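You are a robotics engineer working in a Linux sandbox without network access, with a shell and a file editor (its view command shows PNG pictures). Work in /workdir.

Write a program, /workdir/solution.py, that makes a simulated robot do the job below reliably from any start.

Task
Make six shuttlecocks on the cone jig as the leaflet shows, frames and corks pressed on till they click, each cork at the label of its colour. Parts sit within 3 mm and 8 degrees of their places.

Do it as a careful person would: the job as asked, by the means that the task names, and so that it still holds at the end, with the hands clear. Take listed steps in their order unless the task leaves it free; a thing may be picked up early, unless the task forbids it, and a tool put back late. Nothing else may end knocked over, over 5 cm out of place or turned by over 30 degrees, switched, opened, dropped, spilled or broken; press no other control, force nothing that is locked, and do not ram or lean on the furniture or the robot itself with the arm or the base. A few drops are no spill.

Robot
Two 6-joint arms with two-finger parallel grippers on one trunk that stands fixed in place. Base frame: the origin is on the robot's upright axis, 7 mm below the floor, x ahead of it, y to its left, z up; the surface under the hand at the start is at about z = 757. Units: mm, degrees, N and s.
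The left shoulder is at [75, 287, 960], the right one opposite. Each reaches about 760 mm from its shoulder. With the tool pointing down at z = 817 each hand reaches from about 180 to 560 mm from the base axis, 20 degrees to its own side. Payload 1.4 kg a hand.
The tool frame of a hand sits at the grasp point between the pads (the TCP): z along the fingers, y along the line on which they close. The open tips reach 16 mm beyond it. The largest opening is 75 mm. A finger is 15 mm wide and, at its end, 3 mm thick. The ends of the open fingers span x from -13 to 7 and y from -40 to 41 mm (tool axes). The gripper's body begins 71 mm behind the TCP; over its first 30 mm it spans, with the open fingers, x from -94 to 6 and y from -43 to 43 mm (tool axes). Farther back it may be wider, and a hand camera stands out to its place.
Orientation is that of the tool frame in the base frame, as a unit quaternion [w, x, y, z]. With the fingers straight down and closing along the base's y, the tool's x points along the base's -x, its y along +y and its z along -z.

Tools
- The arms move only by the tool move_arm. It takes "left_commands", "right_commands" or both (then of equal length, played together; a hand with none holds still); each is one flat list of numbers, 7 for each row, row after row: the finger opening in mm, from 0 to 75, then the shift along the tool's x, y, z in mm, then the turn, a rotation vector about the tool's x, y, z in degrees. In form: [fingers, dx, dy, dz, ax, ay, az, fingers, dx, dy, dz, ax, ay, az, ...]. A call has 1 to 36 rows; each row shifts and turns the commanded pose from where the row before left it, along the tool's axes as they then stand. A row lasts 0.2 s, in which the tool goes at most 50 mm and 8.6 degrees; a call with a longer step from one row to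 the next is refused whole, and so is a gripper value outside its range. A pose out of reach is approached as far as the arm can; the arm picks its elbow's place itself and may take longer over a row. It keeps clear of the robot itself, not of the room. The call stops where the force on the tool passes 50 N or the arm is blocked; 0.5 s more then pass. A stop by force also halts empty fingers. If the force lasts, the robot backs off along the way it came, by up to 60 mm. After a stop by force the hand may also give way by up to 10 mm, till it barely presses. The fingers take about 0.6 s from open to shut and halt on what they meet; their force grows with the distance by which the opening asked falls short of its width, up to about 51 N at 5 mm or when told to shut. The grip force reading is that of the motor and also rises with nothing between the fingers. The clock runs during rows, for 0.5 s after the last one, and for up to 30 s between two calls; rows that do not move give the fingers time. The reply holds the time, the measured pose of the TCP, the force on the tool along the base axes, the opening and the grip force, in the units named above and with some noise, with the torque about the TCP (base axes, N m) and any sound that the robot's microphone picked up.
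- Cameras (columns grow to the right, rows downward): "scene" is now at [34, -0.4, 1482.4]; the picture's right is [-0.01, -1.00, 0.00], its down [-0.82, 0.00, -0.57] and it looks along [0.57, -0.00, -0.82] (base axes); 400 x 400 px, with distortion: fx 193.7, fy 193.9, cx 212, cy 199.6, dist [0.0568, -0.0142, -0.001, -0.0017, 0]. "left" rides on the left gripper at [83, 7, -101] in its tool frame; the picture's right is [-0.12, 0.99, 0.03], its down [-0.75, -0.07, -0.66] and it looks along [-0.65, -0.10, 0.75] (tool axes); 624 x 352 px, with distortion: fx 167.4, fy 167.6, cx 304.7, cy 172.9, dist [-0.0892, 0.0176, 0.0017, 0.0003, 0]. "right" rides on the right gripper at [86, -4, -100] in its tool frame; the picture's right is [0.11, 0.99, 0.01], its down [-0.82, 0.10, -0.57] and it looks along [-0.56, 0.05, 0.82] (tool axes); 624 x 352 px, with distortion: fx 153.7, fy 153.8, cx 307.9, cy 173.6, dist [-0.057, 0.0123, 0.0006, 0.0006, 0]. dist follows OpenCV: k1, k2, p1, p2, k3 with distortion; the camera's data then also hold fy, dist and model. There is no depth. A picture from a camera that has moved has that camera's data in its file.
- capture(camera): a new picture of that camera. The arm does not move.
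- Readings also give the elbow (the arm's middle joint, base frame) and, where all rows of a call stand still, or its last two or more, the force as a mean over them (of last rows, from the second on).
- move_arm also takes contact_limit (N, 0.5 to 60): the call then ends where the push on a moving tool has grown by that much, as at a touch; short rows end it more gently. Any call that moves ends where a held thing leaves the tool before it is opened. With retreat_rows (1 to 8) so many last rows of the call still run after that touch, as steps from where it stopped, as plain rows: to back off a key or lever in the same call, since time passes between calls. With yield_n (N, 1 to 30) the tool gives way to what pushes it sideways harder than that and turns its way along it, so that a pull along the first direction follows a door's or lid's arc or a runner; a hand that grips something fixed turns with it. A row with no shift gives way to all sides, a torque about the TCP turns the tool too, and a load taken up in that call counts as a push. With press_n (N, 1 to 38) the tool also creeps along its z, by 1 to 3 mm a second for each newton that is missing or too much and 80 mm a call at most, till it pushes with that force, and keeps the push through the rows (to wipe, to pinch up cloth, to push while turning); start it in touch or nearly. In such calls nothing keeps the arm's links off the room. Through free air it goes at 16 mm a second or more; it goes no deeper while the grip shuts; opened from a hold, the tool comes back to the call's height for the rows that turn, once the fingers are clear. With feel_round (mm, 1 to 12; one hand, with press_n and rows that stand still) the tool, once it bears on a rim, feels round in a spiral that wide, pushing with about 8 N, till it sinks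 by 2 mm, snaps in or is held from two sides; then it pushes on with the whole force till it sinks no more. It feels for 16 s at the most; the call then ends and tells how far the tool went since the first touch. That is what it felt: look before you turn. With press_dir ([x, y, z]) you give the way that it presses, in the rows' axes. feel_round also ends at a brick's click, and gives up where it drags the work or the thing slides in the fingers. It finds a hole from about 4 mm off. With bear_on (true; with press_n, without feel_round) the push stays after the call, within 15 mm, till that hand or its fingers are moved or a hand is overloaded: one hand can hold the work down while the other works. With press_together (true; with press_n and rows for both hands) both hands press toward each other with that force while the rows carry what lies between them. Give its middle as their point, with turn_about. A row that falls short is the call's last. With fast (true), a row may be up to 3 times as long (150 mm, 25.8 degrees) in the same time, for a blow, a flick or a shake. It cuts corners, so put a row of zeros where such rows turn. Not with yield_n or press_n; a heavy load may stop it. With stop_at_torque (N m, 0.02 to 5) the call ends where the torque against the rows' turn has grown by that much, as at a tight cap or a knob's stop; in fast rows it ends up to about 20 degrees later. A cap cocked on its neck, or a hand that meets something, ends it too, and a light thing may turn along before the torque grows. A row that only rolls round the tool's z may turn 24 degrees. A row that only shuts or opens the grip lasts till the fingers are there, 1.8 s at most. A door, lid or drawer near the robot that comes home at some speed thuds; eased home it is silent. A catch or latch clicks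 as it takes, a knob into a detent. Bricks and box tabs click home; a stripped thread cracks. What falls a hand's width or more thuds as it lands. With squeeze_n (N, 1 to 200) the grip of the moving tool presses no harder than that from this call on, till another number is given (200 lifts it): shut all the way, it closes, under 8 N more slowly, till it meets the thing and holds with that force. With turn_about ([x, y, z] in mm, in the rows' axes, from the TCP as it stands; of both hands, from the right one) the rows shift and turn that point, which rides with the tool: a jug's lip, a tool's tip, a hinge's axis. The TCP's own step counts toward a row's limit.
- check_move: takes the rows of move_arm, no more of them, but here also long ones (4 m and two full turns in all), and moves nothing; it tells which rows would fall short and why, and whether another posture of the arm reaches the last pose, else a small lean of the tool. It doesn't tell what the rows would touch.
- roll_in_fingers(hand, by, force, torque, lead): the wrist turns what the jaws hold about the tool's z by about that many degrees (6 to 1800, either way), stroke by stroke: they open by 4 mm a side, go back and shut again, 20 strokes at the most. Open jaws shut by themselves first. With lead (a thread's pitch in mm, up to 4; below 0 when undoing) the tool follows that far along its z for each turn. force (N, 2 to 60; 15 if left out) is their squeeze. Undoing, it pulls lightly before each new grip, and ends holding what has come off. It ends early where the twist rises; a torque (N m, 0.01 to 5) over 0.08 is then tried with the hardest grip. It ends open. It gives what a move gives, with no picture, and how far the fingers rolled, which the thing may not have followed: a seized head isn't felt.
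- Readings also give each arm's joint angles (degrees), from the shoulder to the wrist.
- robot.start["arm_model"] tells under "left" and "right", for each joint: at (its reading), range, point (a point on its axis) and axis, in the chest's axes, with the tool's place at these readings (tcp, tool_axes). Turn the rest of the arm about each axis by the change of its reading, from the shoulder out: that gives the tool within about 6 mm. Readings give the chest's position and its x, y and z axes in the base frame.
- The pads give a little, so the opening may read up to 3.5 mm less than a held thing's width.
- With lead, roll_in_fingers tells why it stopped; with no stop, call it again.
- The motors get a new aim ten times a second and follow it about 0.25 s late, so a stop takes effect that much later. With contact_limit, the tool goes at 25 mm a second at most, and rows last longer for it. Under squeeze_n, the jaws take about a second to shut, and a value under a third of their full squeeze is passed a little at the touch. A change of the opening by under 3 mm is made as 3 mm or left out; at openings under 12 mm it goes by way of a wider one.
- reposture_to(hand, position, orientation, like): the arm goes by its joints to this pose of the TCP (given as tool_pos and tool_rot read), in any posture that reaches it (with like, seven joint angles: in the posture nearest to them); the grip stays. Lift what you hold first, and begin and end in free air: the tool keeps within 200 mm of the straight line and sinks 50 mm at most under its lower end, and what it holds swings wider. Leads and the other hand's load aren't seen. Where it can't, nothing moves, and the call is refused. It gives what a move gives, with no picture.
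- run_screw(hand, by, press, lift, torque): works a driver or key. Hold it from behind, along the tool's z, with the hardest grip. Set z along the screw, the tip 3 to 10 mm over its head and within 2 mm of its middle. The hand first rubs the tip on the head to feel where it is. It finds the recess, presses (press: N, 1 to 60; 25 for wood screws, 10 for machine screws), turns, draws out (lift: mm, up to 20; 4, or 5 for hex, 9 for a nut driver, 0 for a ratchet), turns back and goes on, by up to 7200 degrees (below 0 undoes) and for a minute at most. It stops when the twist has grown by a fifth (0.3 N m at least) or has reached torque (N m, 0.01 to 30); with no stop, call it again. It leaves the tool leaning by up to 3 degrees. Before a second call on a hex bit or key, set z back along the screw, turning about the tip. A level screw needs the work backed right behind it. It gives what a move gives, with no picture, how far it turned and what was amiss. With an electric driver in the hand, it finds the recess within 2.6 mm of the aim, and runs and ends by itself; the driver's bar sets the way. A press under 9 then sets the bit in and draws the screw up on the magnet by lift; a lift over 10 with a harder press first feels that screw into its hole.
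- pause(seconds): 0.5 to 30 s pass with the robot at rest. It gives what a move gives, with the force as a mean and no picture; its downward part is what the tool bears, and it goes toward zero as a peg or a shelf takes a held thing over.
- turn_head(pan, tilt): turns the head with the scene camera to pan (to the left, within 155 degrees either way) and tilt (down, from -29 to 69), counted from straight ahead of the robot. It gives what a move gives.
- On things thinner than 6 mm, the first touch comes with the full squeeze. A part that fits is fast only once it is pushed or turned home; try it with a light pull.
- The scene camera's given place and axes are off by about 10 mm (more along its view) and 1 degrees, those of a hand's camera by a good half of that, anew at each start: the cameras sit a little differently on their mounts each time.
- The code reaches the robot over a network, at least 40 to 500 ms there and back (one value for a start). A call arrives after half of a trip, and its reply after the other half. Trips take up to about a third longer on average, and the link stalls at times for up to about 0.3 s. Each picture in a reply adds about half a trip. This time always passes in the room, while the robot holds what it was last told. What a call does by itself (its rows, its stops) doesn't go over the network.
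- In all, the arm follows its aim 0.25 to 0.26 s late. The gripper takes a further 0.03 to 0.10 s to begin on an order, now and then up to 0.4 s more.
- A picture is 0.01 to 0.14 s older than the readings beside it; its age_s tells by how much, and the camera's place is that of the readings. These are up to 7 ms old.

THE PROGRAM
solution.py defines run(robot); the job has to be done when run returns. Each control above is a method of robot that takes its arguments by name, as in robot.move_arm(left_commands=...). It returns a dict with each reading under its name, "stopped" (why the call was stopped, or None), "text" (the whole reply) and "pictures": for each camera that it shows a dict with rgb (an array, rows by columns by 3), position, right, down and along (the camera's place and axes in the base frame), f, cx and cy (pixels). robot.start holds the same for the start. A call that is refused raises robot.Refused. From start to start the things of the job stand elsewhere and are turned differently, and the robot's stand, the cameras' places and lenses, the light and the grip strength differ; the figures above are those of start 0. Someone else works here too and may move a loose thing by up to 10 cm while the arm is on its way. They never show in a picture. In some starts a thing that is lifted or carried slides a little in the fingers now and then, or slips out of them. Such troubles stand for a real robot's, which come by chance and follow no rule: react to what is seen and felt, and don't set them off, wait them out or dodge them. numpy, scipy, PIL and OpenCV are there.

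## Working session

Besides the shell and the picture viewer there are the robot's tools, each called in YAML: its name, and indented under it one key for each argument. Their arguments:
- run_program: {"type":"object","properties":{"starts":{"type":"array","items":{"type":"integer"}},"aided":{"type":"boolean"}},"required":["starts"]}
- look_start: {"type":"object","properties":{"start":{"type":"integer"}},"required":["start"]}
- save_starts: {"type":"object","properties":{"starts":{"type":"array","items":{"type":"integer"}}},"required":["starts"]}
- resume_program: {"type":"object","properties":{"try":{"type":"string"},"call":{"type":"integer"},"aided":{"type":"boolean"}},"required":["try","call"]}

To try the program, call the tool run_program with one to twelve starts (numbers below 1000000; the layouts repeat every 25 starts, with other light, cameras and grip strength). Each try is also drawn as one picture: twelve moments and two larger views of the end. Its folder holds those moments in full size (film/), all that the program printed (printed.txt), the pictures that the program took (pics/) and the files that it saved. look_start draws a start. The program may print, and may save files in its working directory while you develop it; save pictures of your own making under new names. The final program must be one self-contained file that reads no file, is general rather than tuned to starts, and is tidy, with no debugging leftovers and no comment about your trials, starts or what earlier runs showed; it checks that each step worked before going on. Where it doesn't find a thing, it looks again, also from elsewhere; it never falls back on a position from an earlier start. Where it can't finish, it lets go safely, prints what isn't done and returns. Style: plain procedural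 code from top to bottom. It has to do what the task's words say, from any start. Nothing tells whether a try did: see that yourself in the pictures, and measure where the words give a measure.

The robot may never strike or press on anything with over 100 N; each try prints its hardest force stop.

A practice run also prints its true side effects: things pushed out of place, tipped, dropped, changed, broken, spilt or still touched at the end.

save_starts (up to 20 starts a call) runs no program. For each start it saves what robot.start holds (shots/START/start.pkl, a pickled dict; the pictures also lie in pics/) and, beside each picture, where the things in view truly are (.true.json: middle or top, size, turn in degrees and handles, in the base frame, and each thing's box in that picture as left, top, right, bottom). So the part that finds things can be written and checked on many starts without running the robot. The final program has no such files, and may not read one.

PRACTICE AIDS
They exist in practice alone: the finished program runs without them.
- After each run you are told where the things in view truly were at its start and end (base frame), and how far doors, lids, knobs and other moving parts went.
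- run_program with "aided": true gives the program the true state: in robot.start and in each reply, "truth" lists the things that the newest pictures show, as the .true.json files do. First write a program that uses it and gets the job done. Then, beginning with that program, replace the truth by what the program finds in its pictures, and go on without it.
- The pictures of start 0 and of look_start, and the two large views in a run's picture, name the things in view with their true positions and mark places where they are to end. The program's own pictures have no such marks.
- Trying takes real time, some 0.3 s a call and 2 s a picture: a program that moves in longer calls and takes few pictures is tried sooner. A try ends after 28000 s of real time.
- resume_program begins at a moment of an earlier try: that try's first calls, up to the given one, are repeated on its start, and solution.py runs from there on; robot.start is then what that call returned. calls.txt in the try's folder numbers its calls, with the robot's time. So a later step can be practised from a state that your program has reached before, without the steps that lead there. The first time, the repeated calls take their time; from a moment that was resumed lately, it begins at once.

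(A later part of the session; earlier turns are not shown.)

```bash
cd /workdir && wc -l src/*.py && cat src/p1_head.py src/p2_kin.py
```

```text
  125 src/p1_head.py
  110 src/p2_kin.py
  326 src/p3_vision.py
  251 src/p4_map.py
  125 src/p5_scene.py
   66 src/p6_move.py
  193 src/p7_plan.py
  348 src/p8_job.py
 1544 total
"""Builds six shuttlecocks on the cone jig: all crowns, then all frames, then all corks.

The arms' readings are off by millimetres and degrees, so every picture is matched with drawn
models of the parts, and a Kalman filter keeps both a map of the table and the arms' errors.
Places are in the table frame: x and y as in the base frame, z = 0 on the table top.
Lengths are in mm. Sizes of the work are nominal and get multiplied by the estimated scale.
"""
from itertools import combinations
from types import SimpleNamespace

import cv2
import numpy as np
from scipy import ndimage
from scipy.optimize import linear_sum_assignment
from scipy.spatial.transform import Rotation

HANDS = ('left', 'right')
SIDE = {'left': 1, 'right': -1}
KINDS = ('crown', 'frame', 'cork')
COLOURS = ('red', 'green', 'blue')
UP = np.array([0., 0., 1.])

# Bodies of revolution, drawn from the bottom up. A layer is (form, lower radius, lower height,
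# upper radius, upper height, brightness of its side, brightness of its top).
LAYERS = {
    'crown': [('skirt', 31.3, 2.8, 21.5, 27.9, .6, .6), ('drum', 20.9, 27.9, 20.9, 36.6, .7, 1.),
              ('drum', 16.7, 36.6, 16.7, 39.9, .8, 1.), ('well', 11.9, 32.5, 11.9, 39.9, .5, 0.)],
    'frame': [('ring', 19.8, 0., 19.8, 2.8, 1.1, 1.1), ('ribs', 19., 2.5, 12.3, 34., .25, .25),
              ('skirt', 13.6, 27.5, 12.3, 34.5, .55, .55), ('drum', 12.4, 34., 12.3, 34.5, .7, .8),
              ('drum', 5.55, 34.5, 5.55, 40.6, .65, .8)],
    'cork': [('drum', 13.33, .05, 13.33, 5.73, -.05, .6), ('dome', 13.08, 5.73, 13.08, 9.86, .9, .9)],
    'cone': [('skirt', 26.8, .3, 15.65, 28.6, .15, .15), ('drum', 15.65, 28.6, 15.65, 33.6, .1, .7)],
    'label': [('label', 37., 0., 37., 0., 1., .7)],
}
MARK = {'crown': 37., 'frame': 20., 'cork': 12., 'cone': 33.6, 'label': 0.}  # height measured
RADIUS = {'crown': 32., 'frame': 20., 'cork': 13.5}
HEIGHT = {'crown': 40., 'frame': 40.6, 'cork': 23.}
RING_BORE = 17.6
LABEL_HALF = (11.15, 34.85)
TEXT_HALF = (6.9, 30.6)

# The jig, from the middle of its six cones.
PLATE_TOP = 12.4
PLATE_MIDDLE = np.array([-11., 0.])
PLATE_HALF = np.array([106., 149.])
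CONE_ROWS = (45., -45.)
CONE_COLUMNS = (95., 0., -95.)
LABEL_ROW = -97.5
SEATED = {'crown': 14.2, 'frame': 50.6, 'cork': 85.7}  # height of each part's foot when home
ENTERED = {'crown': .3, 'frame': 1.3, 'cork': 1.7}  # how much higher it rests before the press
PERCHED = {'crown': 5.2, 'frame': 4.6, 'cork': 5.6}  # and when it has missed and stands on the rim

LEAFLET_HALF_WIDTH = 220.
LEAFLET_LEAN = np.radians(27)

# The arms.
SHOULDER_HEIGHT = 960.
UPPER_ARM = 264.
FOREARM = np.array([245., 0., 60.])
STRAIGHT_ELBOW = np.arctan2(FOREARM[2], FOREARM[0])
WRIST = 74.
WRIST_TO_TCP = np.array([-44., 0., -166.3])
FLIP = np.diag([-1., 1., -1.])
STIFFNESS = np.array([75., 72., 72., 9.3, 9.3, 9.3]) * 1000  # N mm per radian
TRIM_LIMIT = .15  # radians; the most by which a joint makes up for an error of the arm's base
FRICTION = np.radians([.12, .5, .25, .15, .15, .15])
SHIVER = np.radians([.35, .75, -.7, .45, .45, .4])

# Gripping: crowns by the collar, frames by the peg with the tips on the hub, and corks by their
# straight side with the tips on the table.
TIP_CORNER = np.array([7.2, 0., 16.5])
TIP_HEIGHT = {'crown': 27., 'frame': 34.5, 'cork': 0.}
TIP_RISE = {'crown': 3., 'frame': 0., 'cork': 12.}  # how much higher the tips still get a hold
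GRIP_WIDTH = {'crown': 40.5, 'frame': 10.1, 'cork': 25.5}
OPEN_WIDTH = {'crown': 57., 'frame': 17.5, 'cork': 41.}
TILTS = tuple(range(12, 61, 4))
PECKS = ((0, 0), (0, 0), (1.4, 0), (-1.4, 0), (.7, 1.2), (-.7, -1.2), (-.7, 1.2), (.7, -1.2), (2.8, 0), (-2.8, 0),
         (2.1, 1.2), (-2.1, -1.2), (-2.1, 1.2), (2.1, -1.2))
PRESS_FORCES = (5., 10., 14., 18., 21., 24., 27., 30., 33., 36., 39.)
WRIST_STRAIN = .3  # radians; not far beyond this the arm counts as blocked

# Outline of the two fingers as the hand camera sees it: tool x, distance from the pad, tool z.
FINGERS = np.array([
    [[3.3, 25.3, -68.2], [5.6, 23.8, -50.6], [6.3, 7.5, -12.6], [5.8, 2.9, 15.], [4.5, .7, 17.],
     [-8., -.1, 13.4], [-49.7, 2.1, -35.6]],
    [[6.2, 25.2, -60.6], [6.4, 25., -54.5], [6.3, 7.5, -12.4], [6.2, 2.6, 15.], [4.9, .4, 16.],
     [-7., -.1, 13.9], [-52.9, 2.2, -40.5]]])

# Layout of the filter's state, and of each arm's share of it.
SCALE = 0
TABLE = 1
JIG = slice(2, 5)
SCENE = slice(5, 11)
ARM = {'left': slice(11, 38), 'right': slice(38, 65)}
FIRST_SPOT = 65
BASE, JOINTS, SAG, MOUNT, PLAY = (slice(0, 6), slice(6, 12), slice(12, 15), slice(15, 21),
                                  slice(21, 27))

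S = SimpleNamespace()  # what is known so far in this run


def rot(vector):
    return cv2.Rodrigues(np.asarray(vector, float))[0]


def turn_of(matrix):
    return Rotation.from_matrix(matrix).as_rotvec()


def length(vector):
    return float(np.linalg.norm(vector))


def unit(vector):
    return vector / (length(vector) + 1e-12)


def blur(image, sigma):
    return cv2.GaussianBlur(image, (0, 0), sigma, borderType=cv2.BORDER_REPLICATE)


def disc_kernel(radius):
    return cv2.getStructuringElement(cv2.MORPH_ELLIPSE, (2 * radius + 1, 2 * radius + 1))


# ---------------------------------------------------------------- kinematics

def shoulder(hand):
    return np.array([60., 300. * SIDE[hand], SHOULDER_HEIGHT])


def tool_axes(yaw, tilt):
    """Fingers down and leaning by tilt toward the bearing yaw, closing on a level line."""
    return rot([0, 0, np.radians(yaw)]) @ rot([0, np.radians(180 - tilt), 0])


def bearing(hand, point):
    way = point[:2] - shoulder(hand)[:2]
    return np.degrees(np.arctan2(way[1], way[0]))


def chain(hand, q):
    """For six joint angles in radians: the joints' pivots and axes, and the tool's pose."""
    swing = rot([0, 0, q[0]])
    upper = swing @ rot([0, q[1], 0])
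    fore = upper @ rot([0, q[2] - np.pi / 2, 0])
    wrist = fore @ rot([0, q[3] - np.pi / 2, 0])
    flange = wrist @ rot([q[4], 0, 0]) @ rot([0, 0, q[5]])
    pivots = np.cumsum([shoulder(hand), 20 * swing[:, 0], UPPER_ARM * upper[:, 2], fore @ FOREARM,
                        -WRIST * wrist[:, 2], np.zeros(3)], 0)
    hinges = np.array([UP, swing[:, 1], swing[:, 1], swing[:, 1], wrist[:, 0], flange[:, 2]])
    return pivots, hinges, pivots[-1] + flange @ WRIST_TO_TCP, flange @ FLIP


def forward(hand, q):
    return chain(hand, q)[2:]


def jacobian(hand, q, point):
    """How a point that rides on the tool shifts, and how the tool turns, with each joint."""
    pivots, hinges = chain(hand, q)[:2]
    return np.hstack([np.cross(hinges, point - pivots), hinges]).T


def inverse(hand, place, axes):
    """Joint angles for a tool pose in the base frame, and the reach left over."""
    flange = axes @ FLIP
    w = place - flange @ WRIST_TO_TCP - shoulder(hand)
    swing = np.arctan2(w[1], w[0])
    m = rot([0, 0, -swing]) @ flange
    pitch = np.arctan2(m[0, 2], m[2, 2])
    out, up = np.hypot(w[0], w[1]) - 20 + WRIST * np.sin(pitch), w[2] + WRIST * np.cos(pitch)
    fore, span = length(FOREARM), np.hypot(out, up)
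    bend = np.arccos(np.clip((span ** 2 - UPPER_ARM ** 2 - fore ** 2) / (2 * UPPER_ARM * fore), -1, 1))
    lift = np.arctan2(out, up) - np.arctan2(fore * np.sin(bend), UPPER_ARM + fore * np.cos(bend))
    elbow = bend + STRAIGHT_ELBOW
    q = np.array([swing, lift, elbow, pitch + np.pi - lift - elbow,
                  -np.arcsin(np.clip(m[1, 2], -1, 1)), np.arctan2(m[1, 0], m[1, 1])])
    return q, UPPER_ARM + fore - span


def read_joints(hand, reply):
    a = reply[hand + '_joint angles']
    side = SIDE[hand]
    return np.radians([-side * a[0], a[1], a[3], a[4], side * (a[5] - 90), side * a[6]])


def read_pose(hand, reply):
    w, x, y, z = reply[hand + '_tool_rot']
    return np.array(reply[hand + '_tool_pos'], float), Rotation.from_quat([x, y, z, w]).as_matrix()


def joint_errors(x, hand, q):
    """By how much the true joint angles differ from the readings q."""
    errors = x[ARM[hand]]
    loads = np.array([np.sin(q[1]), np.cos(q[1] + q[2] - np.pi / 2) - 1, np.sin(q[1] + q[2] + q[3])])
    trim = np.linalg.lstsq(jacobian(hand, q, shoulder(hand)), errors[BASE], rcond=None)[0]
    trim *= TRIM_LIMIT / max(TRIM_LIMIT, np.abs(trim).max())
    return errors[JOINTS] + errors[PLAY] + np.r_[0, errors[SAG] * loads, 0, 0] + trim


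def corrected(x, hand, q, place, axes):
    """The true tool pose in the table frame, for a pose as it is read at the joint angles q."""
    read_place, read_axes = forward(hand, q)
    true_place, true_axes = forward(hand, q + joint_errors(x, hand, q))
    return place - read_place + true_place - x[TABLE] * UP, true_axes @ read_axes.T @ axes


def joints_for(hand, place, axes):
    """The joint readings at which the tool truly has a pose, and the reach left over."""
    true_q, spare = inverse(hand, place + S.x[TABLE] * UP, axes)
    q = true_q.copy()
    for _ in range(5):
        q[2] = max(q[2], STRAIGHT_ELBOW + .05)
        q = true_q - joint_errors(S.x, hand, q)
    return q, spare


def as_read(hand, place, axes):
    """What the readings will say when the tool truly has this pose in the table frame."""
    return forward(hand, joints_for(hand, place, axes)[0])


def tool_pose(hand):
    return corrected(S.x, hand, read_joints(hand, S.reply), *read_pose(hand, S.reply))


def spare_reach(hand, place, axes):
    """How much farther the arm could stretch at this pose; below zero if it can't get there."""
    q, spare = joints_for(hand, place, axes)
    if np.any(np.abs(np.degrees(q)) > [140, 113, 168, 84, 80, 110]):
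        return -100.
    return min(spare, 64 * max(q[2] - STRAIGHT_ELBOW, 0) ** 2)
```

```bash
cd /workdir && cat src/p3_vision.py
```

```text
# ---------------------------------------------------------------- matching models with pictures

def make_lens(picture):
    matrix = np.array([[picture['f'], 0, picture['cx']],
                       [0, picture.get('fy', picture['f']), picture['cy']], [0, 0, 1.]])
    dist = np.array(picture.get('dist', np.zeros(5)), float)
    rows, columns = picture['rgb'].shape[:2]
    grid = np.stack(np.meshgrid(np.arange(columns), np.arange(rows)), -1).astype(float)
    flat = cv2.undistortPointsIter(grid.reshape(-1, 1, 2), matrix, dist, None, None, (3, 60, 1e-9))
    rays = np.dstack([flat.reshape(rows, columns, 2), np.ones((rows, columns))])
    rays /= np.linalg.norm(rays, axis=2, keepdims=True)
    return SimpleNamespace(matrix=matrix, dist=dist, rays=rays.astype(np.float32),
                           size=np.array([columns, rows]), f=picture['f'])


def pixel(lens, points):
    """Column and row of points given in the camera's frame."""
    z = np.maximum(points[..., 2], np.hypot(points[..., 0], points[..., 1]) / 3.3 + 1e-6)
    x, y = points[..., 0] / z, points[..., 1] / z
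    k1, k2, p1, p2, k3 = lens.dist
    r2 = np.minimum(x * x + y * y, 7.)
    gain = 1 + r2 * (k1 + r2 * (k2 + r2 * k3))
    bent = np.stack([x * gain + 2 * p1 * x * y + p2 * (r2 + 2 * x * x),
                     y * gain + p1 * (r2 + 2 * y * y) + 2 * p2 * x * y], -1)
    return bent * np.diag(lens.matrix)[:2] + lens.matrix[:2, 2]


def ray(lens, uv):
    return unit(cv2.getRectSubPix(lens.rays, (1, 1), (float(uv[0]), float(uv[1])))[0, 0].astype(float))


def shape_of(kind):
    """A kind's layers, with heights counted from its mark."""
    return [(form, r0, h0 - MARK[kind], r1, h1 - MARK[kind], side, top)
            for form, r0, h0, r1, h1, side, top in LAYERS[kind]]


def stack_shape(level):
    """The layers of the first parts of a shuttlecock, with heights from the crown's mark."""
    rise = {kind: SEATED[kind] - SEATED['crown'] - MARK['crown'] for kind in KINDS}
    return [(form, r0, h0 + rise[kind], r1, h1 + rise[kind], side, top)
            for kind in KINDS[:level] for form, r0, h0, r1, h1, side, top in LAYERS[kind]]


def outline(lens, shape, centre, axes):
    """Pixels whose hull encloses a shape; centre and axes are in the camera's frame."""
    rings = [ring for layer in shape for ring in (layer[1:3], layer[3:5])]
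    if shape[-1][0] == 'dome':
        radius, height = rings[-1]
        rings += [(radius * np.cos(a), height + radius * np.sin(a)) for a in (.5, 1., 1.5)]
    a = np.linspace(0, 2 * np.pi, 16, endpoint=False)
    points = np.vstack([np.c_[r * np.cos(a), r * np.sin(a), a * 0 + h] for r, h in rings])
    if shape[0][0] == 'label':
        points[:, 0] = np.clip(points[:, 0], -LABEL_HALF[0], LABEL_HALF[0])
    return pixel(lens, centre + S.x[SCALE] * points @ axes.T)


def window(lens, pixels, margin):
    low = np.clip(np.floor(pixels.min(0) - margin).astype(int), 0, lens.size)
    high = np.clip(np.ceil(pixels.max(0) + margin + 1).astype(int), 0, lens.size)
    return slice(low[1], high[1]), slice(low[0], high[0])


def hide(free, pixels, margin=2):
    hull = cv2.convexHull(np.round(pixels).astype(np.int32))
    cv2.fillConvexPoly(free, hull, 0)
    cv2.polylines(free, [hull], True, 0, 2 * margin + 1)


def inside(distance):
    """Share of each pixel in which a signed distance is below zero."""
    slope = np.hypot(*np.gradient(distance))
    return np.clip(.5 - distance / np.maximum(slope, 1e-6), 0, 1)


def draw(shape, rays, centre, axes):
    """The faces of a shape as [coverage, usual brightness, shading terms]."""
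    eye = (-(centre @ axes) / S.x[SCALE]).astype(np.float32)
    rays = rays @ axes.astype(np.float32)
    fall = np.minimum(rays[..., 2], -.02)
    mx, my = rays[..., 0] / fall, rays[..., 1] / fall
    px, py = eye[0] - mx * eye[2], eye[1] - my * eye[2]
    slant = mx * mx + my * my + 1e-9
    nearest, miss = -(px * mx + py * my) / slant, np.abs(px * my - py * mx) / np.sqrt(slant)
    ex, ey = unit(eye[:2])

    def circle(r, h):
        return inside(np.hypot(px + mx * h, py + my * h) - r)

    def across_and_toward(r, h):
        x, y = (px + mx * h) / r, (py + my * h) / r
        return [np.clip(x * ey - y * ex, -1, 1), np.clip(x * ex + y * ey, -1.5, 1.5)]

    def box(half):
        return inside(px - half[0]) * inside(-px - half[0]) * inside(np.abs(py) - half[1])

    faces = []
    for form, r0, h0, r1, h1, side, top in shape:
        if form == 'label':
            return [[box(LABEL_HALF) - box(TEXT_HALF), side, [py / r0]], [box(TEXT_HALF), top, [py / r0]]]
        taper = (r1 - r0) / (h1 - h0)
        h = np.clip(nearest + taper * miss / np.sqrt(slant * np.maximum(slant - taper ** 2, 1e-12)), h0, h1)
        cover = circle(r0 + taper * (h - h0), h)
        u, v = across_and_toward((r0 + r1) / 2, (h0 + h1) / 2)
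        if form == 'well':
            cover = circle(r1, h1)
            through = np.minimum(cover, circle(r0, h0))
            new = [[cover - through, side, [u]], [through, top, [v]]]
        elif form == 'ring':
            cover = np.maximum(cover - np.minimum(circle(RING_BORE, h0), circle(RING_BORE, h1)), 0)
            new = [[cover, side, [u, v]]]
        elif form == 'ribs':
            new = [[cover * (1 - faces[-1][0]), side, [u * u]]]
            cover = 0
        elif form == 'dome':
            start = eye - np.float32([0, 0, h1])
            offset = (start - rays * (rays @ start)[..., None]) / r1
            apart = np.linalg.norm(offset, axis=2)
            cover = np.maximum(cover, inside(apart - 1))
            v = offset @ np.cross(unit(start), np.float32([ey, -ex, 0]))
            new = [[cover, side, [u, v, np.sqrt(np.maximum(1.05 - apart ** 2, .05))]]]
        elif form == 'skirt':
            new = [[cover, side, [u, v, u * u]]]
        else:
            lid = np.minimum(circle(r1, h1), cover)
            new = [[cover - lid, side, [u]], [lid, top, across_and_toward(r1, h1)]]
        for face in faces:
            face[0] = face[0] * (1 - cover)
        faces += new
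    return faces


def template(faces):
    return blur(sum(cover * grey for cover, grey, _ in faces).astype(np.float32), .8)


def shading_terms(faces):
    return np.dstack([cover * term for cover, _, terms in faces for term in [1] + terms]).astype(np.float32)


def detail(image, sigma):
    return image - blur(image, sigma)


def free_detail(image, free):
    """The fine detail of the free pixels, untouched by what covers the others."""
    mask = free.astype(np.float32)
    return (image - blur(image * mask[..., None], 2.5) / (blur(mask, 2.5)[..., None] + 1e-6)) * mask[..., None]


def match_map(view, shape, centre, axes, radius):
    """Correlation of the drawn shape with the picture, for shifts of up to radius pixels."""
    rows, columns = window(view.lens, outline(view.lens, shape, centre, axes), 3)
    rays = view.lens.rays[rows, columns]
    if min(rays.shape[:2]) < 6:
        return np.zeros((2 * radius + 1, 2 * radius + 1), np.float32)
    image = view.vivid if shape[0][0] == 'label' else view.bright
    padded = cv2.copyMakeBorder(image, radius, radius, radius, radius, cv2.BORDER_CONSTANT)
    area = padded[rows.start:rows.stop + 2 * radius, columns.start:columns.stop + 2 * radius]
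    return cv2.matchTemplate(area, detail(template(draw(shape, rays, centre, axes)), 4), cv2.TM_CCOEFF_NORMED)


def search(view, shape, centre, axes, radius):
    """The centre, moved across the picture to where the shape matches best."""
    scores = match_map(view, shape, centre, axes, radius)
    dv, du = np.mgrid[-radius:radius + 1, -radius:radius + 1]
    best = np.argmax(scores - .1 * (du ** 2 + dv ** 2) / radius ** 2)
    return ray(view.lens, pixel(view.lens, centre) + [du.flat[best], dv.flat[best]]) * length(centre)


def fit(view, free, shape, centre, axes, freedoms=3):
    """Fits a shape to the picture to a fraction of a pixel, each face with a colour of its own.

    The freedoms are, in this order: two across the picture, the distance, and two of tilt.
    Gives its centre and axes in the camera's frame, their covariance, and the share of the
    picture's detail that the shape explains; or None if too little of it is in free view.
    """
    lens, distance = view.lens, length(centre)
    area = window(lens, outline(lens, shape, centre, axes), 5)
    rays = lens.rays[area]
    if min(rays.shape[:2]) < 8:
        return None
    data = free_detail((view.chroma if shape[0][0] == 'label' else view.rgb)[area], free[area])
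    crisp = draw(shape, rays, centre, axes)[shape[0][0] == 'skirt':]
    near = cv2.dilate((sum(face[0] for face in crisp) > .3).astype(np.uint8), disc_kernel(3)) > 0
    used = near & (free[area] > 0)
    if used.sum() < max(30, .45 * near.sum()):
        return None
    along = centre / distance
    across = unit(np.cross([0, 1, 0], along))
    steps = np.zeros((5, 6))
    steps[:3, :3] = np.array([across * .2 / lens.f, np.cross(along, across) * .2 / lens.f, along * .01]) * distance
    steps[3:, 3:] = .01 * axes.T[:2]
    steps, leash = steps[:freedoms], 1 / np.array([15., 15., 3., 15., 15.])[:freedoms] ** 2
    wanted, weight, total = data[used], np.ones(used.sum()), np.zeros(len(steps))
    for _ in range(2 + 2 * freedoms):
        terms = shading_terms(draw(shape, rays, centre, axes))
        basis = free_detail(blur(terms, .7), free[area])[used].astype(float)
        for _ in range(2):
            weighted = basis * weight[:, None]
            solver = np.linalg.solve(weighted.T @ basis + .02 * np.eye(basis.shape[1]), weighted.T)
            colours = solver @ wanted
            rest = wanted - basis @ colours
            energy = np.zeros(used.shape, np.float32)
            energy[used] = (rest ** 2).sum(1)
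            energy = blur(energy, 1.)[used]
            weight = 1 / (1 + energy / (4 * np.median(energy) + 1e-6))
        slopes = []
        for step in steps:
            change = shading_terms(draw(shape, rays, centre + step[:3], rot(step[3:]) @ axes)) - terms
            slope = free_detail(blur(change @ colours.astype(np.float32), .7), free[area])[used]
            slopes.append(slope - basis @ (solver @ slope))
        slopes = np.array(slopes)
        noise = 10 * weight @ (rest ** 2).sum(1) / weight.sum() + 1e-6
        information = np.einsum('n,knc,lnc->kl', weight, slopes, slopes) / noise
        pull = np.einsum('n,knc,nc->k', weight, slopes, rest) / noise
        move = np.linalg.solve(information + np.diag(leash), pull - leash * total)
        move *= min(1, 5 / (np.abs(move).max() + 1e-9))
        total += move
        centre, axes = centre + move @ steps[:, :3], rot(move @ steps[:, 3:]) @ axes
        if np.abs(move).max() < .1:
            break
    score = 1 - (rest ** 2).sum() / ((wanted ** 2).sum() + 1e-6)
    spread = steps.T @ np.linalg.inv(information + 1e-4 * np.eye(len(steps))) @ steps
    sideways = .15 ** 2 + (.15 * distance / lens.f) ** 2
    spread[:3, :3] += sideways * np.eye(3) + (.008 * distance / max(score, .2)) ** 2 * np.outer(along, along)
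    return SimpleNamespace(centre=centre, axes=axes, spread=spread, score=score)


def recognised(shape, match):
    """Whether a fit is good enough; close up, feathers and print show that the models lack."""
    return bool(match) and match.score > min(.5, length(match.centre) / (19 * shape[0][1]))


def pattern_of(rgb, mask):
    return unit(np.tanh(10 * free_detail(np.log(np.maximum(blur(rgb, .6), 0) + 12), mask)).ravel())


def take_imprint(view, shape, centre, axes):
    """How a part in the fingers looks, and the points in the camera's frame that its pixels show."""
    area = window(view.lens, outline(view.lens, shape, centre, axes), 2)
    faces = draw([layer for layer in shape if layer[0] != 'ribs'], view.lens.rays[area], centre, axes)
    mask = (sum(face[0] for face in faces) > .3).astype(np.uint8)
    mask = cv2.dilate(mask, disc_kernel(int(shape[0][0] == 'ring'))) * free_pixels(view)[area]
    return SimpleNamespace(points=view.lens.rays[area] * (length(centre) - 8), mask=mask,
                           pattern=pattern_of(view.rgb[area], mask))


def likeness_to(imprint, view, shift):
    """How well a picture shows the part of an imprint, shifted in the camera's frame."""
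    pixels = pixel(view.lens, imprint.points + shift).astype(np.float32)
    return imprint.pattern @ pattern_of(cv2.remap(view.rgb, pixels, None, cv2.INTER_CUBIC), imprint.mask)


def finger_corners(hand, opening):
    """The outline of both fingers in the tool frame."""
    signs = np.array([[SIDE[hand]], [-SIDE[hand]]])
    return np.stack([FINGERS[..., 0], signs * (FINGERS[..., 1] + opening / 2), FINGERS[..., 2]], -1)


def mount_of(hand, error):
    place, axes = S.mount[hand]
    return place + error[:3], rot(error[3:]) @ axes


def finger_edges(hand, opening, error):
    """Pixels along the fingers' outline and their outward normals, for a given mount error."""
    points, ways = [], []
    for corners in finger_corners(hand, opening):
        for a, b, count in zip(corners, corners[1:], (4, 10, 5, 2, 4, 10)):
            points.append(a + np.outer(np.arange(1, count + 1) / (count + 1), b - a))
            ways.append(np.tile((b - a) * np.sign(corners[0, 1]), (count, 1)))
    place, axes = mount_of(hand, error)
    points, ways = np.vstack(points) - place, np.vstack(ways)
    pixels = pixel(S.lens[hand], points @ axes)
    along = pixel(S.lens[hand], (points + .01 * ways) @ axes) - pixels
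    return pixels, along[:, ::-1] * [-1, 1] / np.linalg.norm(along, axis=1, keepdims=True)


def rise_across(image, pixels, normals, shifts):
    def sample(extra):
        spots = pixels[:, None] + normals[:, None] * (shifts + extra)[:, None]
        return ndimage.map_coordinates(image, [spots[..., 1], spots[..., 0]], order=1, mode='nearest')
    return sample(.7) - sample(-.7)


def find_mount(hand, views):
    """The error of the hand camera's given mount, from where it sees the open fingers."""
    opening = views[0].opening
    images = [blur(view.rgb[..., 1], .6) for view in views]
    coarse = np.log(blur(np.mean(images, 0), 2.) + 10)
    span = np.arange(-16., 17., 2.)
    guesses = [np.array([x, y, z, 0, 0, 0]) for x in span for y in span for z in span]
    error = max(guesses, key=lambda guess: np.minimum(
        rise_across(coarse, *finger_edges(hand, opening, guess), np.zeros(1)), .2).sum())
    sigma = np.array([6., 6., 6., .008, .008, .008])
    for reach in (5., 4., 3., 2., 2., 2.):
        pixels, normals = finger_edges(hand, opening, error)
        shifts = np.arange(-reach, reach + .01, .1)
        rises = np.vstack([rise_across(image, pixels, normals, shifts) for image in images])
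        rises = ndimage.gaussian_filter1d(rises, 3, axis=1)
        found = shifts[rises.argmax(1)]
        weight = ((rises.max(1) > 6) & (np.abs(found) < reach - .05)) / (.01 * reach ** 3 + found ** 2)
        slopes = np.stack([((finger_edges(hand, opening, error + step)[0] - pixels) * normals).sum(1)
                           for step in np.diag(sigma * .01)], 1) * 100
        slopes = np.tile(slopes, (len(images), 1))
        weighted = .25 * slopes.T * weight
        error = error + sigma * np.linalg.solve(weighted @ slopes + np.eye(6), weighted @ found - error / sigma)
    return error


def free_pixels(view):
    """Mask of the pixels that the gripper doesn't cover."""
    free = np.zeros(view.rgb.shape[:2], np.uint8)
    free[2:-2, 2:-2] = 1
    if view.camera in HANDS:
        place, axes = mount_of(view.camera, S.x[ARM[view.camera]][MOUNT])
        for corners in finger_corners(view.camera, view.opening):
            pixels = pixel(view.lens, (np.vstack([corners, corners[-1] - [15, 0, 25]]) - place) @ axes)
            hide(free, pixels[2:])
            hide(free, pixels[[0, 1, 2, 6, 7]])
        body = np.array([[x, y, z] for x in (-60, 6) for y in (-45, 45) for z in (-68, -130)])
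        hide(free, pixel(view.lens, (body - place) @ axes))
    return free
```

```bash
cd /workdir && cat src/p4_map.py
```

```text
# ---------------------------------------------------------------- the map

def prior_spread():
    arm = np.r_[14, 7, 6, np.radians([.4, 1.2, 1.]), np.radians([1, .8, .8, 3.5, 3, 3]),
                np.radians([.25, .3, .3]), .5, .35, .4, np.radians([.2, .2, .2]), play_spread()]
    sigma = np.r_[.06, 12, 20, 20, .1, 8, 8, 15, np.radians([1, 1, 1]), arm, arm, [.6] * 12, [30] * 36]
    return np.diag(sigma ** 2)


def play_spread():
    return np.radians([.12, .07, .07, .12, .12, .15])


def begin(robot):
    S.robot, S.reply = robot, robot.start
    S.P = prior_spread()
    S.x = np.zeros(len(S.P))
    S.x[[SCALE, TABLE]] = 1., 750.
    S.lens, S.mount = {}, {}
    S.held = S.busy = S.leaflet = S.wall = S.table_edge = None
    S.opening = {hand: 75. for hand in HANDS}
    S.aim, S.clicks = {hand: read_pose(hand, S.reply) for hand in HANDS}, 0
    S.label_hues = {column: np.zeros(3) for column in CONE_COLUMNS}
    S.last_joints = {hand: np.zeros(6) for hand in HANDS}
    spots = (slice(at, at + 2) for at in range(FIRST_SPOT, len(S.x), 2))
    S.seats = [SimpleNamespace(row=row, column=column, level=0, failures=0, spot=next(spots))
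               for row in CONE_ROWS for column in CONE_COLUMNS]
    S.parts = [SimpleNamespace(kind=kind, state='lost', hue=np.zeros(3), misses=0, failures=0, spot=next(spots))
               for kind in KINDS for _ in S.seats]
    for hand in HANDS:
        S.x[ARM[hand]][SAG] = np.radians([.4, .2, .4])
        picture = robot.start['pictures'][hand]
        place, axes = read_pose(hand, robot.start)
        S.mount[hand] = axes.T @ (picture['position'] - place), axes.T @ camera_axes(picture)


def camera_axes(picture):
    return np.array([picture['right'], picture['down'], picture['along']], float).T


def capture(camera):
    picture = S.robot.capture(camera=camera)['pictures'][camera]
    if camera not in S.lens:
        S.lens[camera] = make_lens(picture)
    rgb = np.asarray(picture['rgb'], np.float32)
    chroma = rgb - rgb.mean(2, keepdims=True)
    view = SimpleNamespace(camera=camera, lens=S.lens[camera], rgb=rgb, chroma=chroma,
                           bright=detail(rgb[..., 0], 4), vivid=detail(np.linalg.norm(chroma, axis=2), 4),
                           place=np.array(picture['position'], float), axes=camera_axes(picture))
    if camera in HANDS:
        view.joints, view.opening = read_joints(camera, S.reply), S.reply[camera + '_opening']
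    return view


def camera_pose(x, view):
    """Where the camera truly was, in the table frame."""
    if view.camera == 'scene':
        return view.place + x[SCENE][:3] - x[TABLE] * UP, rot(x[SCENE][3:]) @ view.axes
    hand = view.camera
    axes = view.axes @ S.mount[hand][1].T
    place, axes = corrected(x, hand, view.joints, view.place - axes @ S.mount[hand][0], axes)
    offset, turn = mount_of(hand, x[ARM[hand]][MOUNT])
    return place + axes @ offset, axes @ turn


def on_level(view, uv, height):
    """The point at a height over the table that a pixel shows."""
    eye, axes = camera_pose(S.x, view)
    way = axes @ ray(view.lens, uv)
    return eye + way * (height - eye[2]) / min(way[2], -.01)


def on_jig(x, point):
    return np.r_[x[JIG][:2], 0] + rot([0, 0, x[JIG][2]]) @ point * x[SCALE]


def seat_place(x, seat, height):
    return on_jig(x, [seat.row, seat.column, height]) + np.r_[x[seat.spot], 0] * (seat.level > 0)


def part_place(x, part, height=0.):
    return np.r_[x[part.spot], height * x[SCALE]]


def standing_parts():
    return [part for part in S.parts if part.state == 'standing']


def landmarks():
    """Everything in the map that a picture can be matched with."""
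    marks = [SimpleNamespace(part=part, seat=None, shape=shape_of(part.kind), height=MARK[part.kind])
             for part in standing_parts()]
    for seat in S.seats:
        shape, height = shape_of('cone'), PLATE_TOP + MARK['cone']
        if seat.level:
            shape, height = stack_shape(seat.level), SEATED['crown'] + MARK['crown']
        marks.append(SimpleNamespace(part=None, seat=seat, shape=shape, height=height))
    return marks + [SimpleNamespace(part=None, seat=None, shape=shape_of('label'), column=column)
                    for column in CONE_COLUMNS]


def mark_places(x, marks):
    return np.array([part_place(x, mark.part, mark.height) if mark.part
                     else seat_place(x, mark.seat, mark.height) if mark.seat
                     else on_jig(x, [LABEL_ROW, mark.column, PLATE_TOP]) for mark in marks])


def expected(x, view, marks):
    """Where marks lie in the camera's frame, and how that changes with the state."""
    eye, axes = camera_pose(x, view)
    places = mark_places(x, marks)
    centres = (places - eye) @ axes
    slopes = np.zeros((len(marks), 3, len(x)))
    own = range(len(x))[ARM.get(view.camera, SCENE)]
    for i in [*range(JIG.stop), *own]:
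        moved = x.copy()
        moved[i] += 1e-5
        if i in own:
            new_eye, new_axes = camera_pose(moved, view)
            slopes[..., i] = ((places - new_eye) @ new_axes - centres) * 1e5
        else:
            slopes[..., i] = (mark_places(moved, marks) - places) @ axes * 1e5
    for slope, mark in zip(slopes, marks):
        if mark.part or (mark.seat and mark.seat.level):
            slope[:, (mark.part or mark.seat).spot] = axes[:2].T
    return centres, slopes


def loosen(indices, sigma, keep=0.):
    """Forgets (all but the share keep of) what is known about some entries of the state."""
    S.P[indices, :] *= keep
    S.P[:, indices] *= keep
    S.P[indices, indices] += np.diag(np.ones(indices.stop - indices.start) * sigma ** 2 * (1 - keep ** 2))


def update(view, marks):
    """Robust Kalman update with the fitted marks; gives those that agree with the rest."""
    if not marks:
        return []
    seen = np.array([mark.fit.centre for mark in marks]) / S.x[SCALE]
    whiten = np.array([np.linalg.inv(np.linalg.cholesky(mark.fit.spread[:3, :3])) for mark in marks])
    x, weight = S.x, np.ones(len(marks))
    for _ in range(3):
        centres, slopes = expected(x, view, marks)
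        slopes[..., SCALE] -= seen
        slopes = (whiten @ slopes).reshape(-1, len(x))
        news = np.einsum('nij,nj->ni', whiten, seen * x[SCALE] - centres).ravel() + slopes @ (x - S.x)
        shared = slopes @ S.P
        for _ in range(5):
            gain = np.linalg.solve(shared @ slopes.T + np.diag(np.repeat(1 / weight, 3)), shared).T
            misfit = ((news - slopes @ (gain @ news)).reshape(-1, 3) ** 2).sum(1)
            weight = 1 / (1 + misfit / 5)
        x = S.x + gain @ news
    S.x, S.P = x, S.P - gain @ shared
    S.P = (S.P + S.P.T) / 2
    return [mark for mark, value in zip(marks, misfit) if value < 25]


def best_turn(view, marks):
    """The turn of the camera that lines all marks up with the picture at once."""
    span = np.radians(np.arange(-12, 12.1, .75))
    turns = Rotation.from_rotvec(np.stack(np.meshgrid(span, span, span), -1).reshape(-1, 3)).as_matrix()
    votes = np.zeros(len(turns))
    for mark in marks:
        scores = np.maximum(match_map(view, mark.shape, mark.centre, mark.axes, 60), 0) ** 3
        shift = pixel(view.lens, turns @ mark.centre) - pixel(view.lens, mark.centre)
        u, v = np.clip(np.round(shift).astype(int) + 60, 0, 120).T
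        votes += blur(cv2.dilate(scores, disc_kernel(4)), 1.5)[v, u]
    return turns[np.argmax(votes)]


def match_marks(view, free):
    """Fits the marks that are in clear view, the nearest first; gives those that were tried."""
    marks, free = landmarks(), free.copy()
    axes = camera_pose(S.x, view)[1].T @ rot([0, 0, S.x[JIG][2]])
    for mark, centre, slope in zip(marks, *expected(S.x, view, marks)):
        across = np.cross(unit(centre), slope.T).T
        mark.centre, mark.axes, mark.fit = centre, axes, None
        mark.doubt = np.sqrt(np.trace(across @ S.P @ across.T)) * view.lens.f / length(centre)
        mark.clear = (length(centre) < (480 if view.camera in HANDS else 1500) and unit(centre) @ axes[:, 2] < -.17
                      and np.all(np.abs(pixel(view.lens, centre) - view.lens.size / 2) < view.lens.size / 2 - 8))
    marks = sorted((mark for mark in marks if mark.centre[2] > .2 * length(mark.centre)),
                   key=lambda mark: length(mark.centre))
    clear = [mark for mark in marks if mark.clear]
    adrift = len(clear) >= 4 and min(mark.doubt for mark in clear) > 4 and view.camera in HANDS
    turn = best_turn(view, clear) if adrift else np.eye(3)
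    for mark in marks:
        centre, mark.axes = turn @ mark.centre, turn @ mark.axes
        if mark.clear:
            radius = 8 if adrift else int(np.clip(3 * mark.doubt + 1, 3, min(24, 22 * view.lens.f / length(centre))))
            mark.fit = fit(view, free, mark.shape, search(view, mark.shape, centre, mark.axes, radius), mark.axes)
            if mark.fit and length(pixel(view.lens, mark.fit.centre) - pixel(view.lens, centre)) > 2:
                mark.fit = max(mark.fit, fit(view, free, mark.shape, centre, mark.axes) or mark.fit,
                               key=lambda match: match.score)
        mark.found = recognised(mark.shape, mark.fit)
        if mark.found:
            centre = mark.fit.centre
            if mark.part and mark.part.kind == 'cork' or mark.shape[0][0] == 'label':
                mark.hue = hue_of(view, free, mark.shape, centre, mark.axes)
        if mark.shape[0][0] != 'label':
            hide(free, outline(view.lens, mark.shape, centre, mark.axes), 1)
    return [mark for mark in marks if mark.fit]


def observe(view, free=None):
    """Matches the map with a picture and updates it; gives the marks that were recognised."""
    free = free_pixels(view) if free is None else free
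    if view.camera in HANDS:
        hand = view.camera
        keep = np.exp(-length(view.joints - S.last_joints[hand]) / .3) * .8
        play = slice(ARM[hand].start + PLAY.start, ARM[hand].stop)
        S.x[play] *= keep
        loosen(play, play_spread(), keep)
        S.last_joints[hand] = view.joints
    marks = match_marks(view, free)
    if view.camera in HANDS and len(marks) > 2 and np.mean([mark.found for mark in marks]) < .5:
        loosen(play, 8 * play_spread())
        marks = match_marks(view, free)
    agreed = update(view, [mark for mark in marks if mark.found])
    for mark in marks:
        if mark.part and length(mark.centre) < 350:
            mark.part.misses += 1
    for mark in agreed:
        if mark.part:
            mark.part.misses = 0
            mark.part.hue = mark.part.hue + getattr(mark, 'hue', 0)
        elif not mark.seat:
            S.label_hues[mark.column] += mark.hue
    for part, other in combinations(standing_parts(), 2):
        if part.kind == other.kind and length(S.x[part.spot] - S.x[other.spot]) < RADIUS[part.kind]:
            other.state = 'lost'
    return agreed


def hue_of(view, free, shape, centre, axes):
    """Votes for red, green and blue from a cork's stripe or a label, more for a better view."""
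    area = window(view.lens, outline(view.lens, shape, centre, axes), 5)
    faces = draw(shape, view.lens.rays[area], centre, axes)
    first, last = (np.maximum(blur(face[0], .7) - .5, 0) ** 2 * free[area] for face in (faces[0], faces[-1]))
    if min(first.sum(), last.sum()) < .05:
        return np.zeros(3)
    colour = np.tensordot(first, view.rgb[area], 2) / first.sum()
    if shape[0][0] != 'label':
        colour = colour * last.sum() / np.tensordot(last, view.rgb[area] + 1, 2)
    return (colour / colour.mean() - 1) * first.sum()


def colour_of(hue):
    return COLOURS[np.argmax(hue)] if length(hue) > .1 else None
```

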